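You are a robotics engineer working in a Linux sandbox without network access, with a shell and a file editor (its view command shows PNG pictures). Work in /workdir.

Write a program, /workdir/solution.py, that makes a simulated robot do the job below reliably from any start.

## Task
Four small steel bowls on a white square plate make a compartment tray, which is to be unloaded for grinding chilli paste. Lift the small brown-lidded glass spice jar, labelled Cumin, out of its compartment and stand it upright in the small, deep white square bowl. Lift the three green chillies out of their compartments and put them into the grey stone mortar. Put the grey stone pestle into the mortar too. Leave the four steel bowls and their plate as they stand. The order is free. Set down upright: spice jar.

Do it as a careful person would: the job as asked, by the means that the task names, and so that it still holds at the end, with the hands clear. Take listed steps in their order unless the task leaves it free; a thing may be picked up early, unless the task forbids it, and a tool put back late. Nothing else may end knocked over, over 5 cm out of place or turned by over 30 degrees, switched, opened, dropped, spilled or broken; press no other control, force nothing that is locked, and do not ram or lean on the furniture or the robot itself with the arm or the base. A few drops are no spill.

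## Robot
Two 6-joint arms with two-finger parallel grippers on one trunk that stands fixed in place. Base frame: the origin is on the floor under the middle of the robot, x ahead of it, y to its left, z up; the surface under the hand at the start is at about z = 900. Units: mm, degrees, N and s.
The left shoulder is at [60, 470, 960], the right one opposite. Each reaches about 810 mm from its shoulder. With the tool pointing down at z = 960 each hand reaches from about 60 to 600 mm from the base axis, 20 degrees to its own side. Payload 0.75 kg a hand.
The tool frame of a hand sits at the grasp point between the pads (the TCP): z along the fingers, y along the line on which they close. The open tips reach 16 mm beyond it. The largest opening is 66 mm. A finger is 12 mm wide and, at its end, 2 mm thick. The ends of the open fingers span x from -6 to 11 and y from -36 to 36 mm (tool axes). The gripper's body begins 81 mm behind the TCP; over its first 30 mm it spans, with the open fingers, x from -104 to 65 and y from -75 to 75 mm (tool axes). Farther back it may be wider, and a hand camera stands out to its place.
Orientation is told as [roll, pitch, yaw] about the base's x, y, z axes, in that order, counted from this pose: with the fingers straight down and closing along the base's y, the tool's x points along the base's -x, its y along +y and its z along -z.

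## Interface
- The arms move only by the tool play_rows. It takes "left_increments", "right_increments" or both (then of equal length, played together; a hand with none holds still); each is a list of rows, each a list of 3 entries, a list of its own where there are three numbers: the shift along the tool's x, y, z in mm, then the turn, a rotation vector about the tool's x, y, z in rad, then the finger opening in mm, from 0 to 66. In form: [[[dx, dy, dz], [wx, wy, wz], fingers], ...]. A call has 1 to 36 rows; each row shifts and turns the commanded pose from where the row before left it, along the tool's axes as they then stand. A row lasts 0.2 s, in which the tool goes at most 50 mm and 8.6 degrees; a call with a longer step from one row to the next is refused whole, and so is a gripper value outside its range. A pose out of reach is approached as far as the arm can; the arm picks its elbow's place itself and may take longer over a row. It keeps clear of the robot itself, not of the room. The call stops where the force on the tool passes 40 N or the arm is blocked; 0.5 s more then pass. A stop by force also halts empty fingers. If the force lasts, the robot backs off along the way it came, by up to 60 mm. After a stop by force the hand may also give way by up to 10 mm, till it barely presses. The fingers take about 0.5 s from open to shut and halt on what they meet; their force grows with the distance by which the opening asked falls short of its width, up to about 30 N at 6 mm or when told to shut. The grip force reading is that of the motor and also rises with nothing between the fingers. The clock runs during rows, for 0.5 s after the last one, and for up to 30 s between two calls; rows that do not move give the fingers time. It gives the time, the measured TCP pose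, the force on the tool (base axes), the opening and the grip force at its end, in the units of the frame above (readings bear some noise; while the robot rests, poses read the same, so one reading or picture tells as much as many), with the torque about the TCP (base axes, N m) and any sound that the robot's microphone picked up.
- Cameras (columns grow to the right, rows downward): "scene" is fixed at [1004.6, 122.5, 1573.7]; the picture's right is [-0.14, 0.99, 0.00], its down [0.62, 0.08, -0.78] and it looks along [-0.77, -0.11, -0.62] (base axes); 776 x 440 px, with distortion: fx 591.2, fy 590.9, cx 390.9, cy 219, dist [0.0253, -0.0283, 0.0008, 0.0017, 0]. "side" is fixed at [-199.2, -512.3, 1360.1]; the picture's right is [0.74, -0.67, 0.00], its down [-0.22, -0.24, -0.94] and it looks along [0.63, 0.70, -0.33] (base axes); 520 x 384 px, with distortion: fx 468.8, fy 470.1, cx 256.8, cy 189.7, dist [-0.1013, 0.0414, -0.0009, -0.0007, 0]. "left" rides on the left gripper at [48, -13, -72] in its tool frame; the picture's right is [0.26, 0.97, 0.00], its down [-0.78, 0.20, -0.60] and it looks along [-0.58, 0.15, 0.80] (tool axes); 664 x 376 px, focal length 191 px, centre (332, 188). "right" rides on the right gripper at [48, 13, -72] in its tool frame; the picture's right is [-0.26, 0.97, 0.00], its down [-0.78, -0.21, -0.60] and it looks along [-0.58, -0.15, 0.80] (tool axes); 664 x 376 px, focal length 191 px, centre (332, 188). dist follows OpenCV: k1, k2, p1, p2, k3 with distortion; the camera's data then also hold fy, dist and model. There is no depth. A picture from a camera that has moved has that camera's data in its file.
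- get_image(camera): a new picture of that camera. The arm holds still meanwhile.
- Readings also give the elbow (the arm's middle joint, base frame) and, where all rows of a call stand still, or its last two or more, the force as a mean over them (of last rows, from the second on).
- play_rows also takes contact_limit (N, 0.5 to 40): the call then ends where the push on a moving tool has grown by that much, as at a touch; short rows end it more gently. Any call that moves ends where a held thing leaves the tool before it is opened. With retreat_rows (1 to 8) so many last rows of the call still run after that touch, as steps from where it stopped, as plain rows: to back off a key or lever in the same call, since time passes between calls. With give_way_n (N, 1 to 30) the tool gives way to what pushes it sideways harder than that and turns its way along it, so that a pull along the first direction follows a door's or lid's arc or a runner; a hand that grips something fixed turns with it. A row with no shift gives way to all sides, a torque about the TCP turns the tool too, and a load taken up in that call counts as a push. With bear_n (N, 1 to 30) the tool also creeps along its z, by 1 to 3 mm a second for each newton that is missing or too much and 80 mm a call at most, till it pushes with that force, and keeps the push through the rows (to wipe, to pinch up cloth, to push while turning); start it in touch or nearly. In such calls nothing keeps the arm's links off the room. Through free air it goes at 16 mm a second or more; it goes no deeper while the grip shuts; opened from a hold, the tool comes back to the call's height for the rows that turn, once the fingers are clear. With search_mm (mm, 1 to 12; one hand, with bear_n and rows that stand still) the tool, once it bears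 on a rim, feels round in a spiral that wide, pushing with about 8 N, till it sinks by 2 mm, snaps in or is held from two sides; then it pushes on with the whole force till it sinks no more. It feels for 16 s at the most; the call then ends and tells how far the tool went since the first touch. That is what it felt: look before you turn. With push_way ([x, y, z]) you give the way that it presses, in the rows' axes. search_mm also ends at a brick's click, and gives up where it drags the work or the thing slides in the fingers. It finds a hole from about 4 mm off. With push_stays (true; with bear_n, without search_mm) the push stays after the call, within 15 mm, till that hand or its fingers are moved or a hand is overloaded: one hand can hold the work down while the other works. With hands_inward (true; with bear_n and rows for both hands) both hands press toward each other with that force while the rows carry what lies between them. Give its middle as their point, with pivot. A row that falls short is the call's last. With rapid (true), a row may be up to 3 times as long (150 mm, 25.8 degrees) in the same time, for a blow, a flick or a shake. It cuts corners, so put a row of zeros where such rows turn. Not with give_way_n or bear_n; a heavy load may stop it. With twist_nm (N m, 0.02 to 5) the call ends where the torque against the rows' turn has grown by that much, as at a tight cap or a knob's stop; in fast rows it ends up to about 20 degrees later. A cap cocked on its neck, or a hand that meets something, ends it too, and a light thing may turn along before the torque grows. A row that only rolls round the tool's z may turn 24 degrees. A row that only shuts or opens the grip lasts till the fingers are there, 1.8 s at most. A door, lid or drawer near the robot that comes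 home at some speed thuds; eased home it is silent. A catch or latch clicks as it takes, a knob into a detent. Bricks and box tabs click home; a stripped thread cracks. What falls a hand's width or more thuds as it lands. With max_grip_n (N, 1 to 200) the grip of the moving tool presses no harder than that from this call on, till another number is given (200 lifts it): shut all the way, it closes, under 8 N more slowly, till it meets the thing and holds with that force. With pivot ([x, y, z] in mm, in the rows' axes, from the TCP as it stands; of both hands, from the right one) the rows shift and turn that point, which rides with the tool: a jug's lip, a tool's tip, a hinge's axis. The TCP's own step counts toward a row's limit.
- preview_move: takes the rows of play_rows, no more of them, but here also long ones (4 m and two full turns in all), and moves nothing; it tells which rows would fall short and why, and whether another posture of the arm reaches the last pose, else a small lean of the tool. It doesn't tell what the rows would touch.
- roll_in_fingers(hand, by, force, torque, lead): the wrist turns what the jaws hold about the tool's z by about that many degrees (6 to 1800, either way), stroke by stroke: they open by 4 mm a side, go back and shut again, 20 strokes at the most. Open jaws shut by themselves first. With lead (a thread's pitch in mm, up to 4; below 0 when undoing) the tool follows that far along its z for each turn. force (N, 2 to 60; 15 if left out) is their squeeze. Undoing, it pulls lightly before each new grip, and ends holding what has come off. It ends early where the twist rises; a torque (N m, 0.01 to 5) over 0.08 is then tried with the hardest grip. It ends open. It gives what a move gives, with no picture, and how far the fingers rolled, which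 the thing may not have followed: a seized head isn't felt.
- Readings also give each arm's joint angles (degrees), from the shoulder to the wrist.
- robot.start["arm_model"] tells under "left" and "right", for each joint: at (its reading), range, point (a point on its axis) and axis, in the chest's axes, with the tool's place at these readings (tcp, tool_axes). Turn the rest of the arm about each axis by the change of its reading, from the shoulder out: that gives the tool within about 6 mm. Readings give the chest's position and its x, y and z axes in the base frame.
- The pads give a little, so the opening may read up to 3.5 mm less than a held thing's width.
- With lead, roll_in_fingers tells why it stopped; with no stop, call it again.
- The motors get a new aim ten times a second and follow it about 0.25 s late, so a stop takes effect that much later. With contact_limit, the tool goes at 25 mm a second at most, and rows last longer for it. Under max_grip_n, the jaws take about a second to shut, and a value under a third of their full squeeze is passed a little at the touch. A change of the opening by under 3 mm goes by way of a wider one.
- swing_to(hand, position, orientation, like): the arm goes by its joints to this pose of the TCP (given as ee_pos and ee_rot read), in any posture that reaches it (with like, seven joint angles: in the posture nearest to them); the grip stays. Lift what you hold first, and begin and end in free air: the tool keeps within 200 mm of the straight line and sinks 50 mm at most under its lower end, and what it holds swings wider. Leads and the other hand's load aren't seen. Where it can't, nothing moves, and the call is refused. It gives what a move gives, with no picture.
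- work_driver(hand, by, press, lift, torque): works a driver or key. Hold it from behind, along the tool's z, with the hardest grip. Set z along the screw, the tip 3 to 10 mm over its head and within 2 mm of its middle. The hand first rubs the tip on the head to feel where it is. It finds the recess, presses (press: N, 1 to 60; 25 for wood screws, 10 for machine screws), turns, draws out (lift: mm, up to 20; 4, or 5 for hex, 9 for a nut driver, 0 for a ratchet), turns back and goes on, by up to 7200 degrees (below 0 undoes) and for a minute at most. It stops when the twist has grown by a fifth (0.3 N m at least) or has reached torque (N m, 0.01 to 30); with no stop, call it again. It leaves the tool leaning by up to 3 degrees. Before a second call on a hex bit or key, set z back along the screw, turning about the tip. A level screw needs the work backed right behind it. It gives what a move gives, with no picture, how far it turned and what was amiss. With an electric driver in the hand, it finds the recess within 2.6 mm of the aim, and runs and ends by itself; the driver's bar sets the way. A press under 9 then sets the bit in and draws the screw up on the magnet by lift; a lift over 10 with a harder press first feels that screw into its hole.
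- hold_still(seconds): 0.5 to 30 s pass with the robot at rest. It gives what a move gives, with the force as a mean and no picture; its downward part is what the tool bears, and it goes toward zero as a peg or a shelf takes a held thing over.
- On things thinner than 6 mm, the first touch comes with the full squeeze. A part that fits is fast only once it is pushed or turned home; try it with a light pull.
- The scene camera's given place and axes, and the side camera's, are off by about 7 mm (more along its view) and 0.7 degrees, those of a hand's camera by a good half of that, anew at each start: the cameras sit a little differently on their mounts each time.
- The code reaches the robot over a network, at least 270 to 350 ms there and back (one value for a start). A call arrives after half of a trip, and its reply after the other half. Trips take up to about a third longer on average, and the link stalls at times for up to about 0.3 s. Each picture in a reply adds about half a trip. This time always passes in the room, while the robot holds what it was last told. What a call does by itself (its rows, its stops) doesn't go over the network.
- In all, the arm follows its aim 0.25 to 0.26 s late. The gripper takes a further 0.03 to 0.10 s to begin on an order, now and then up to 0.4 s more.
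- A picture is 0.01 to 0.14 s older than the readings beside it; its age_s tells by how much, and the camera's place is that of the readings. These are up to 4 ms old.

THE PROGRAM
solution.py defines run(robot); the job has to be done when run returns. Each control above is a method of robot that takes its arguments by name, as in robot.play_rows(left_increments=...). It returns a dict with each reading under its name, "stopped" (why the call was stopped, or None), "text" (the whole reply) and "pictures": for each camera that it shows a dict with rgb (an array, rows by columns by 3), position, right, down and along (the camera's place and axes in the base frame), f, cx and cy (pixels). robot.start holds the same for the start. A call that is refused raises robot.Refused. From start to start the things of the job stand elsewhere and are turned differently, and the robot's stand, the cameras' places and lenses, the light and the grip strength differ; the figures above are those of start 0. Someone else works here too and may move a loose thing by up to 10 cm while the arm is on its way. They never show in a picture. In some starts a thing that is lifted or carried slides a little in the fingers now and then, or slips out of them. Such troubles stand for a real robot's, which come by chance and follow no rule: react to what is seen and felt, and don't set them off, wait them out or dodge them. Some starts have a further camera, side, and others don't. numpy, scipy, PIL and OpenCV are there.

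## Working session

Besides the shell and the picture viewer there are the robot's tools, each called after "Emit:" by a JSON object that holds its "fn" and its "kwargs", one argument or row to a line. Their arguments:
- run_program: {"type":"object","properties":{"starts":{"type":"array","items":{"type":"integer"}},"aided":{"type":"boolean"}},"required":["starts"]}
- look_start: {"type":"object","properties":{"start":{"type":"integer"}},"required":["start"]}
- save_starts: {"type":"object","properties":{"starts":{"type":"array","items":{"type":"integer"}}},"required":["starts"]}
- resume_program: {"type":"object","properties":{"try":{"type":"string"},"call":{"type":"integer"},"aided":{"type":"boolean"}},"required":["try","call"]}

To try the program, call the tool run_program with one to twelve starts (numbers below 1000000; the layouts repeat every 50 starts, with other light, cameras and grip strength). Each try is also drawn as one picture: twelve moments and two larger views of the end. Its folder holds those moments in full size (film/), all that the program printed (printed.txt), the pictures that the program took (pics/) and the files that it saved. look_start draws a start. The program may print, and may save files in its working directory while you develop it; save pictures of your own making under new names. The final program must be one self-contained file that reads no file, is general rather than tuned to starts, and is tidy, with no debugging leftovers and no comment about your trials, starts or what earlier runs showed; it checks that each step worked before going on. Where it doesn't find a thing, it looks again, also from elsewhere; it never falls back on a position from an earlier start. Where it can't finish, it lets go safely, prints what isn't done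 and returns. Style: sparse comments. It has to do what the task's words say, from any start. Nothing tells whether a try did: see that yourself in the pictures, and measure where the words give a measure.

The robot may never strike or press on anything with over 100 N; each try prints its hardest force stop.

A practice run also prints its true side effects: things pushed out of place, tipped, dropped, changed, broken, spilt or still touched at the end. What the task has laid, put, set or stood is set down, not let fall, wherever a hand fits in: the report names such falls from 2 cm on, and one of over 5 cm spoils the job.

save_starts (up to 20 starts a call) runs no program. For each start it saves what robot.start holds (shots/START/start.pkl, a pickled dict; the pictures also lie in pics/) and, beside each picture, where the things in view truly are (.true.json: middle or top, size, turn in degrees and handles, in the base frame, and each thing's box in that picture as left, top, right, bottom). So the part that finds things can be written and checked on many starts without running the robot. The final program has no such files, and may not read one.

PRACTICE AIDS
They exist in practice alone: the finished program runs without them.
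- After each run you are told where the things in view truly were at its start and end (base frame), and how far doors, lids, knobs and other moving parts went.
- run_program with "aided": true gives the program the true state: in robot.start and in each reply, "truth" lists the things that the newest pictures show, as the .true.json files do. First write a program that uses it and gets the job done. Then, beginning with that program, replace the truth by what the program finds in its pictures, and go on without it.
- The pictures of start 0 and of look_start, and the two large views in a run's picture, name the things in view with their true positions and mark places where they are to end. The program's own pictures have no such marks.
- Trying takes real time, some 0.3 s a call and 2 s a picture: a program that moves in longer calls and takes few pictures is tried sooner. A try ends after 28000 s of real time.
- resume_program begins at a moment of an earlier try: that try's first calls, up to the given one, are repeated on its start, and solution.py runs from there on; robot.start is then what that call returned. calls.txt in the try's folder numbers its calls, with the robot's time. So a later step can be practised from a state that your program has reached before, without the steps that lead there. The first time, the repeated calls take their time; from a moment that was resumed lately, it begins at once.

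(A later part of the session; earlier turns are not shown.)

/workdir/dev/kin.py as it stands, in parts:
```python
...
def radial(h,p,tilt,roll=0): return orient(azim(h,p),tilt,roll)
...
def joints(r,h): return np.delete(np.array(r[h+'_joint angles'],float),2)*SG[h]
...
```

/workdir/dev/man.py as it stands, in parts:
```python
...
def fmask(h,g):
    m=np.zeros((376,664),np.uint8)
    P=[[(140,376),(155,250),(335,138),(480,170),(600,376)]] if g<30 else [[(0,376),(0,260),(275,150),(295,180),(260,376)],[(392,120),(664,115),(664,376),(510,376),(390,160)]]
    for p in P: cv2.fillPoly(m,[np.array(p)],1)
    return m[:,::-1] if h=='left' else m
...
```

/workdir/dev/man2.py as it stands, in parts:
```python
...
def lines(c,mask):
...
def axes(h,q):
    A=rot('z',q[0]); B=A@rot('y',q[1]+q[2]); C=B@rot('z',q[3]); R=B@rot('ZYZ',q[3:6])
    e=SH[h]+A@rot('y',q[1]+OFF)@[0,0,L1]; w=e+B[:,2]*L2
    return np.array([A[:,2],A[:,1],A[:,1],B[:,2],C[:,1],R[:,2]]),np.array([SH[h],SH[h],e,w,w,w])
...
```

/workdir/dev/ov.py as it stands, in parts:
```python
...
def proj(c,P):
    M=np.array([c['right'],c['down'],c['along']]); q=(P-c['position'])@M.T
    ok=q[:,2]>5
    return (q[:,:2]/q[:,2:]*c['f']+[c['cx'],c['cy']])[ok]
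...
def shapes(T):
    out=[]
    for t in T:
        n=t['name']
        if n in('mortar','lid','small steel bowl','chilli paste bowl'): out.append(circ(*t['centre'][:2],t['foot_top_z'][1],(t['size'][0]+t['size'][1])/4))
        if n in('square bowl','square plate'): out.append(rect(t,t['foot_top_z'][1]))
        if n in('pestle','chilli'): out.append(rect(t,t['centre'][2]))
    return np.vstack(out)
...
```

```bash
cd /workdir; cat > dev/cal.py <<'E'
import sys,pickle,cv2,time; sys.path.insert(0,'/workdir/dev')
from kin import *
from man import fmask
from man2 import lines,axes,fit
from scipy.ndimage import map_coordinates
from scipy.optimize import minimize
def mount(h):
    s=1 if h=='right' else -1
    M=np.array([[-.2562*s,.9666,0],[-.7756,-.2056*s,-.5968],[-.5769,-.1529*s,.8024]]); return np.array([48.2,12.8*s,-72.4]),M
V0=np.array([[6,0,16.2],[-3.2,-.5,16],[-24,7,-50],[13.3,24.9,-29],[6,.5,16.2]])
def fedges(V,g):
    P=[];T=[];S=[]
    for s in(-1,1):
        W=V*[1,s,1]+[0,s*g/2,0]
        for a,b,n,hi in((3,4,14,1),(0,1,4,1),(1,2,14,.9)):
            if g<30 and a!=3: continue
            t=np.linspace(.35 if g<30 else .1,.92*hi,n)[:,None]
            P.append(W[a]+t*(W[b]-W[a])); T.append(np.tile((W[b]-W[a])*s,(n,1)))
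    return np.vstack(P),np.vstack(T)
def fscore(h,img,V,g,D):
    c,M=mount(h); P,T=fedges(V,g)
    pr=lambda X:(lambda q:q[...,:2]/q[...,2:]*191.2+[331.5,187.5])((X-c-D[:,None])@M.T)
    u=pr(P); t=pr(P+T*.01)-u; n=t[...,::-1]*[-1,1]; n/=np.linalg.norm(n,axis=-1,keepdims=True)
    f=lambda u:map_coordinates(img,[u[...,1],u[...,0]],order=1,mode='nearest')
    return np.tanh((f(u+n*1.5)-f(u-n*1.5))/60).sum(-1)
def grid(r,st): a=np.arange(-r,r+1e-6,st); return np.stack(np.meshgrid(a,a,a),-1).reshape(-1,3)
def fitmount(h,imgs,V):
    d=np.zeros(3)
    for r,st in((9,1),(1.5,.3),(.4,.1)):
        D=d+grid(r,st); s=sum(fscore(h,im,V,g,D) for g,im in imgs); d=D[s.argmax()]
    return d,s.max()
def meanimgs(log,h):
    out=[]
    for g in(66,0):
        L=[e for e in log if h in e['pics'] and abs(e['r'][h+'_grip_width']-g)<1]
        out.append((np.mean([e['r'][h+'_grip_width'] for e in L]),cv2.GaussianBlur(np.mean([e['pics'][h]['rgb'].mean(2) for e in L],0),(0,0),1)))
    return out
if __name__=='__main__':
    data=[]
    for f in ['005_start0']+[f'003_start{s}' for s in(1,3,8,11,16)]:
        st,log=pickle.load(open(f'runs/{f}/log.pkl','rb'))
        for h in('right','left')[:1 if f[2]=='5' else 2]: data.append((h,meanimgs(log,h)))
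    V=V0.copy()
    for it in range(3):
        Ds=[fitmount(h,im,V) for h,im in data]
        s=minimize(lambda v:-sum(fscore(h,im,v.reshape(-1,3),g,d[None])[0] for (h,ims),(d,_) in zip(data,Ds) for g,im in ims)+.3*((v-V0.ravel())**2).sum(),V.ravel(),method='Powell')
        V=s.x.reshape(-1,3); print(s.fun)
    print(V)
    for (h,im),(d,s) in zip(data,Ds): print(h,d,round(s,1),fitmount(h,im[:1],V)[0])
    print(np.mean([d for d,_ in Ds],0),np.std([d for d,_ in Ds],0))
E
python3 dev/cal.py
```

```text
-665.0820290079504
-681.2952734457863
-684.9377235582733
[[  5.24   0.08  15.62]
 [ -3.81   0.12  15.4 ]
 [-26.07   6.1  -49.75]
 [ 15.46  21.61 -30.32]
 [  6.73   0.04  14.69]]
right [ 1.   2.4 -7. ] 61.1 [ 1.   2.3 -7.4]
right [-1.  -3.1  0.6] 61.5 [-1.1 -3.1  0.5]
left [ 0.  -1.6  0.4] 62.6 [ 0.  -1.6  0. ]
right [ 1.3  2.5 -0.7] 66.8 [ 1.2  2.5 -0.8]
left [-0.5 -0.2  0.2] 61.0 [-0.6 -0.2  0.1]
right [-5.   0.9  4.6] 65.9 [-5.   0.9  4.3]
left [-5.3  0.6  4.3] 62.7 [-5.4  0.6  4.4]
right [-5.1  2.9 -3. ] 54.8 [-5.2  2.9 -3. ]
left [-5.   0.4  1.6] 63.2 [-5.   0.5  1.5]
right [3.1 0.3 0.8] 63.4 [3.  0.3 0.7]
left [-3.4  4.2  4.6] 68.8 [-3.4  4.2  4.3]
[-1.81  0.85  0.58] [2.91 2.   3.29]
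```

```bash
cd /workdir; cat > dev/mkdata.py <<'E'
from cal import *
V=np.array([[6.9,.1,16],[-2.1,.1,15.8],[-24.4,6.1,-49.4],[17.2,21.6,-29.9],[8.4,0,15.1]])
def jac(h,q):
    a,o=axes(h,q); p,R=fk(h,q); return np.c_[a.T,R[:,:2]],np.c_[np.cross(a,p-o).T,np.zeros((3,2))]
def calib(h,D):
    H0=np.diag(1/np.radians([1,1.5,2,2.5,2.5,3,.25,.25])**2)
    for r in(400,500):
        p=SH[h]+[r,0,0]; J=jac(h,ik(h,p,radial(h,p,0)))[1]; H0+=J.T@J/5**2
    x=np.zeros(8)
    for tol in [.08,.06,.04,.03,.02,.015,.01,.007]+[.004]*20:
        H=H0.copy(); g=H0@x
        for q,n,sig in D:
            B=jac(h,q)[0]; m=n@Rot.from_rotvec(B@x).as_matrix().T; k=np.abs(m).argmin(1); e=m[np.arange(len(m)),k]
            J=np.cross(m,np.eye(3)[k])@B; v=sig**2+tol**2; w=1/v/(1+e*e/v/2)**2
            H+=(J*w[:,None]).T@J; g+=J.T@(w*e)
        x=x-np.linalg.solve(H,g)
    return np.degrees(x)
out=[]
for s in(1,3,8,11,16):
    st,log=pickle.load(open(f'runs/003_start{s}/log.pkl','rb'))
    for h in('right','left'):
        L=[e for e in log if h in e['pics']]
        x=calib(h,[(joints(e['r'],h),*lines(e['pics'][h],fmask(h,e['r'][h+'_grip_width']))) for e in L])
        d,_=fitmount(h,meanimgs(log,h),V); print(s,h,x,d)
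        for e in L:
            c=e['pics'][h]; q=joints(e['r'],h); p0,R0=fk(h,q); p,R=fk(h,q+x[:6]); C=R@R0.T
            M=np.array([c['right'],c['down'],c['along']])@(R@rot('xy',x[6:])@R0.T).T
            out.append(dict(s=s,h=h,q=q,rgb=c['rgb'],c=p+C@(c['position']-p0)+R@d,M=M,p=p,R=R,g=e['r'][h+'_grip_width'],truth=e['truth']))
pickle.dump(out,open('dev/data.pkl','wb'))
E
python3 dev/mkdata.py; cat > dev/ov2.py <<'E'
from ov import *
D=pickle.load(open('dev/data.pkl','rb')); ims=[]
for i in map(int,sys.argv[1:]):
    e=D[i]; c=dict(position=e['c'],right=e['M'][0],down=e['M'][1],along=e['M'][2],f=191.2,cx=332,cy=188)
    im=cv2.resize(e['rgb'][:,:,::-1],None,fx=1.2,fy=1.2)
    for u in proj(c,shapes(e['truth']))*1.2:
        if abs(u).max()<2000: im[int(u[1])%451,int(u[0])%797]=(255,0,255) if 0<u[1]<451 and 0<u[0]<797 else im[int(u[1])%451,int(u[0])%797]
    ims.append(im)
cv2.imwrite('dev/g1.png',np.vstack([np.hstack(ims[i:i+2]) for i in range(0,len(ims),2)]))
E
python3 dev/ov2.py 3 10 70 100 190 220 250 280
```

```text
1 right [ 0.39 -0.22  0.31 -1.07 -0.58  1.34  0.13  0.02] [ 0.6 -3.2  1.2]
1 left [-0.51  0.78 -1.03  1.98  2.01 -1.03  0.05  0.17] [ 1.7 -1.6  0.8]
3 right [-0.69 -0.19  0.47  2.   -0.63 -4.53  0.09  0.25] [ 2.9  2.4 -0.1]
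3 left [ 0.2   0.3  -0.35 -0.84  0.74 -1.35  0.02 -0.1 ] [ 1.1 -0.2  0.8]
8 right [ 0.8  -0.1  -0.   -2.76 -0.17  1.53 -0.22 -0.16] [-3.3  0.8  5.1]
8 left [-0.5  -0.12 -0.12  1.75 -0.14  0.44 -0.05 -0.07] [-3.6  0.7  4.8]
11 right [-0.51  0.13  0.07  2.41  0.19 -1.49  0.01  0.1 ] [-3.5  2.8 -2.3]
11 left [-0.82  0.12 -0.07  2.66  0.25 -0.73 -0.3   0.12] [-3.3  0.5  2.1]
16 right [-0.04  0.53 -0.63 -0.2   1.33  1.23 -0.17  0.28] [4.8 0.3 1.2]
16 left [ 0.06  0.61 -0.74  0.01  1.53 -1.44  0.06 -0.22] [-1.7  4.3  5.1]
```

View /workdir/dev/g1.png

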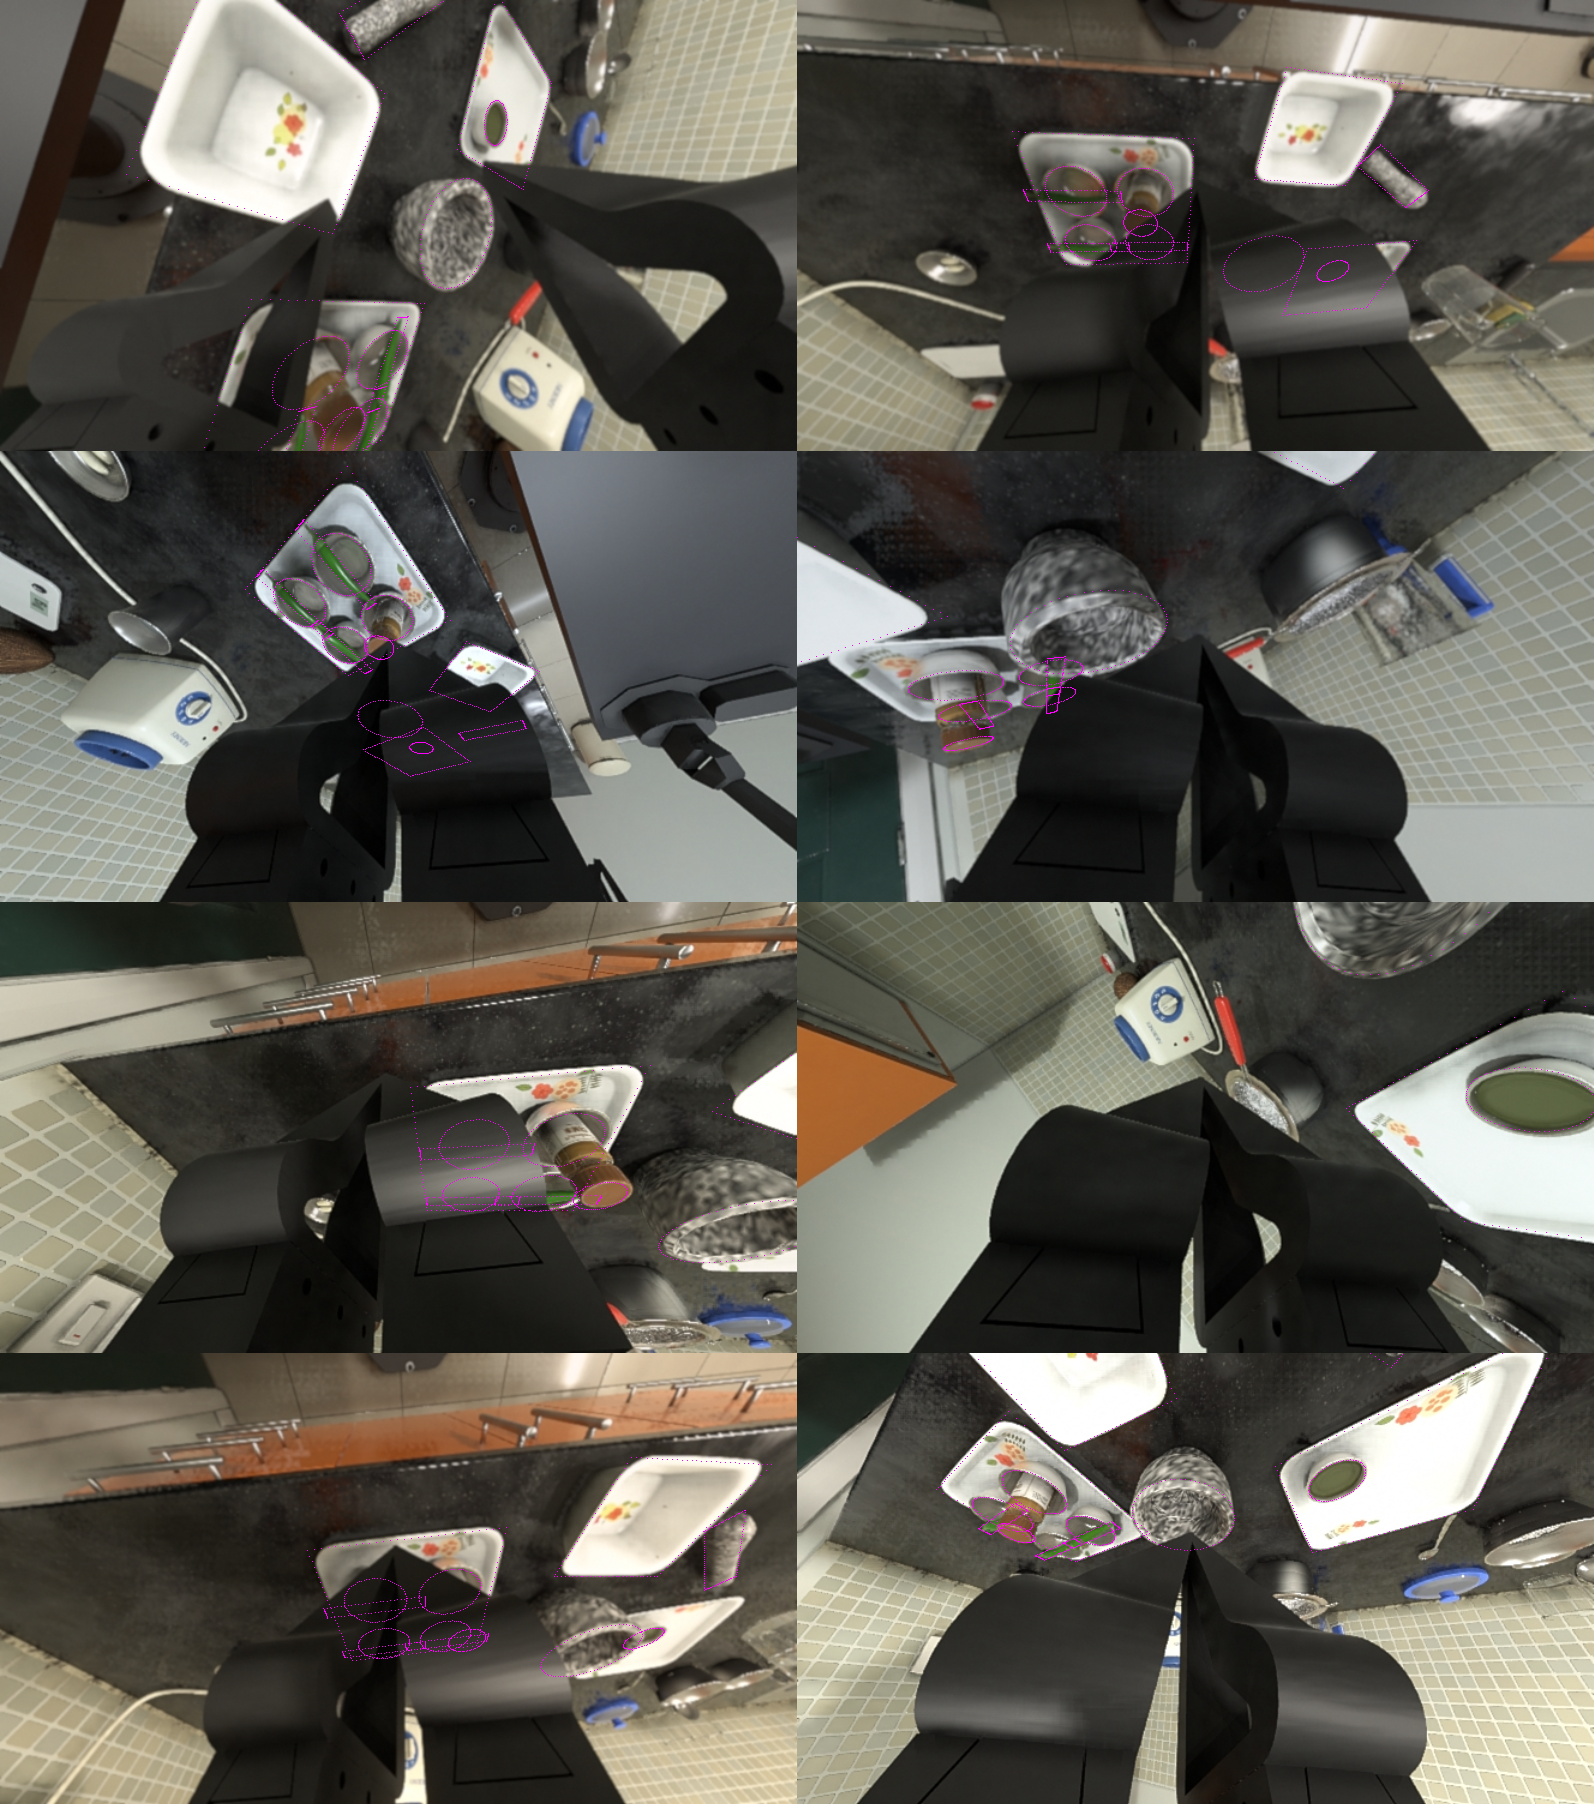

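```bash
cd /workdir; cat > dev/rect.py <<'E'
import pickle,cv2,numpy as np,sys
sys.path.insert(0,'dev')
from man import fmask
D=[e for e in pickle.load(open('dev/data.pkl','rb')) if e['s']!=8]
def pr(e,P):
    q=(P-e['c'])@e['M'].T; u=q[...,:2]/np.maximum(q[...,2:],1)*191.2+[331.5,187.5]; return u.astype(np.float32)
def rect(e,o,a,b,W,H,sc):
    U,V=np.meshgrid(np.arange(-W,W,1/sc),np.arange(-H,H,1/sc)); u=pr(e,o+U[...,None]*a+V[...,None]*b)
    im=cv2.remap((255*(e['rgb'][:,:,::-1]/255)**.7).astype(np.uint8),u,None,cv2.INTER_CUBIC)
    for x in range(-W,W,10):
        for y in range(-H,H,10): cv2.circle(im,((x+W)*sc,(y+H)*sc),1 if x and y else 2,(255,0,255),-1)
    return im
def vis(e,P):
    u=pr(e,P).round().astype(int); m=fmask(e['h'],e['g'])
    return np.mean([0<=x<664 and 0<=y<376 and not m[y,x] for x,y in u])
def best(name,key,n,sel=lambda t,e:True):
    C=[]
    for e in D:
        for t in e['truth']:
            if t['name']==name and sel(t,e):
                c=np.array(t['centre']); y=np.radians(t['yaw']); a=np.array([np.cos(y),np.sin(y),0]); b=np.array([np.sin(y),-np.cos(y),0])
                P=np.array([c+i*a*t['size'][0]/2+j*b*t['size'][1]/2+[0,0,k*t['size'][2]/2] for i in(-1,0,1) for j in(-1,0,1) for k in(-1,1)])
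                if vis(e,P)>.93: d=e['c']-c; C.append((key(d),len(C),e,c,a,b,d))
    return sorted(C)[:n]
top=lambda d:np.linalg.norm(d)*(np.linalg.norm(d)/d[2])**3
side=lambda d:d[2]/np.linalg.norm(d)+np.linalg.norm(d)/1500
rows=[]
for sz in([123,18,20],[124,19,22],[123,18,18]): rows.append(np.hstack([rect(e,c,a,b,90,20,3) for _,_,e,c,a,b,d in best('chilli',top,3,lambda t,e:t['size']==sz)]))
rows.append(np.hstack([rect(e,c,a,b,90,30,3) for _,_,e,c,a,b,d in best('pestle',top,3)]))
Z=np.array([0,0,-1.])
for n in('mortar','square bowl','spice jar'):
    rows.append(np.hstack([rect(e,np.r_[c[:2],950],np.cross(d,Z)/np.hypot(*d[:2]),Z,90,70 if n[1]=='p' else 60,3) for _,_,e,c,a,b,d in best(n,side,3)]))
cv2.imwrite('dev/g1.png',np.vstack(rows)); rows=[]
for n,zs in(('mortar',(990,990,927)),('square bowl',(957,906,906)),('small steel bowl',(940,940,907))):
    rows.append(np.hstack([rect(e,np.r_[c[:2],z],a,b,90,80,3) for z,(_,_,e,c,a,b,d) in zip(zs,best(n,top,3))]))
cv2.imwrite('dev/g2.png',np.vstack(rows))
E
python3 dev/rect.py
```

```text
(no output)
```

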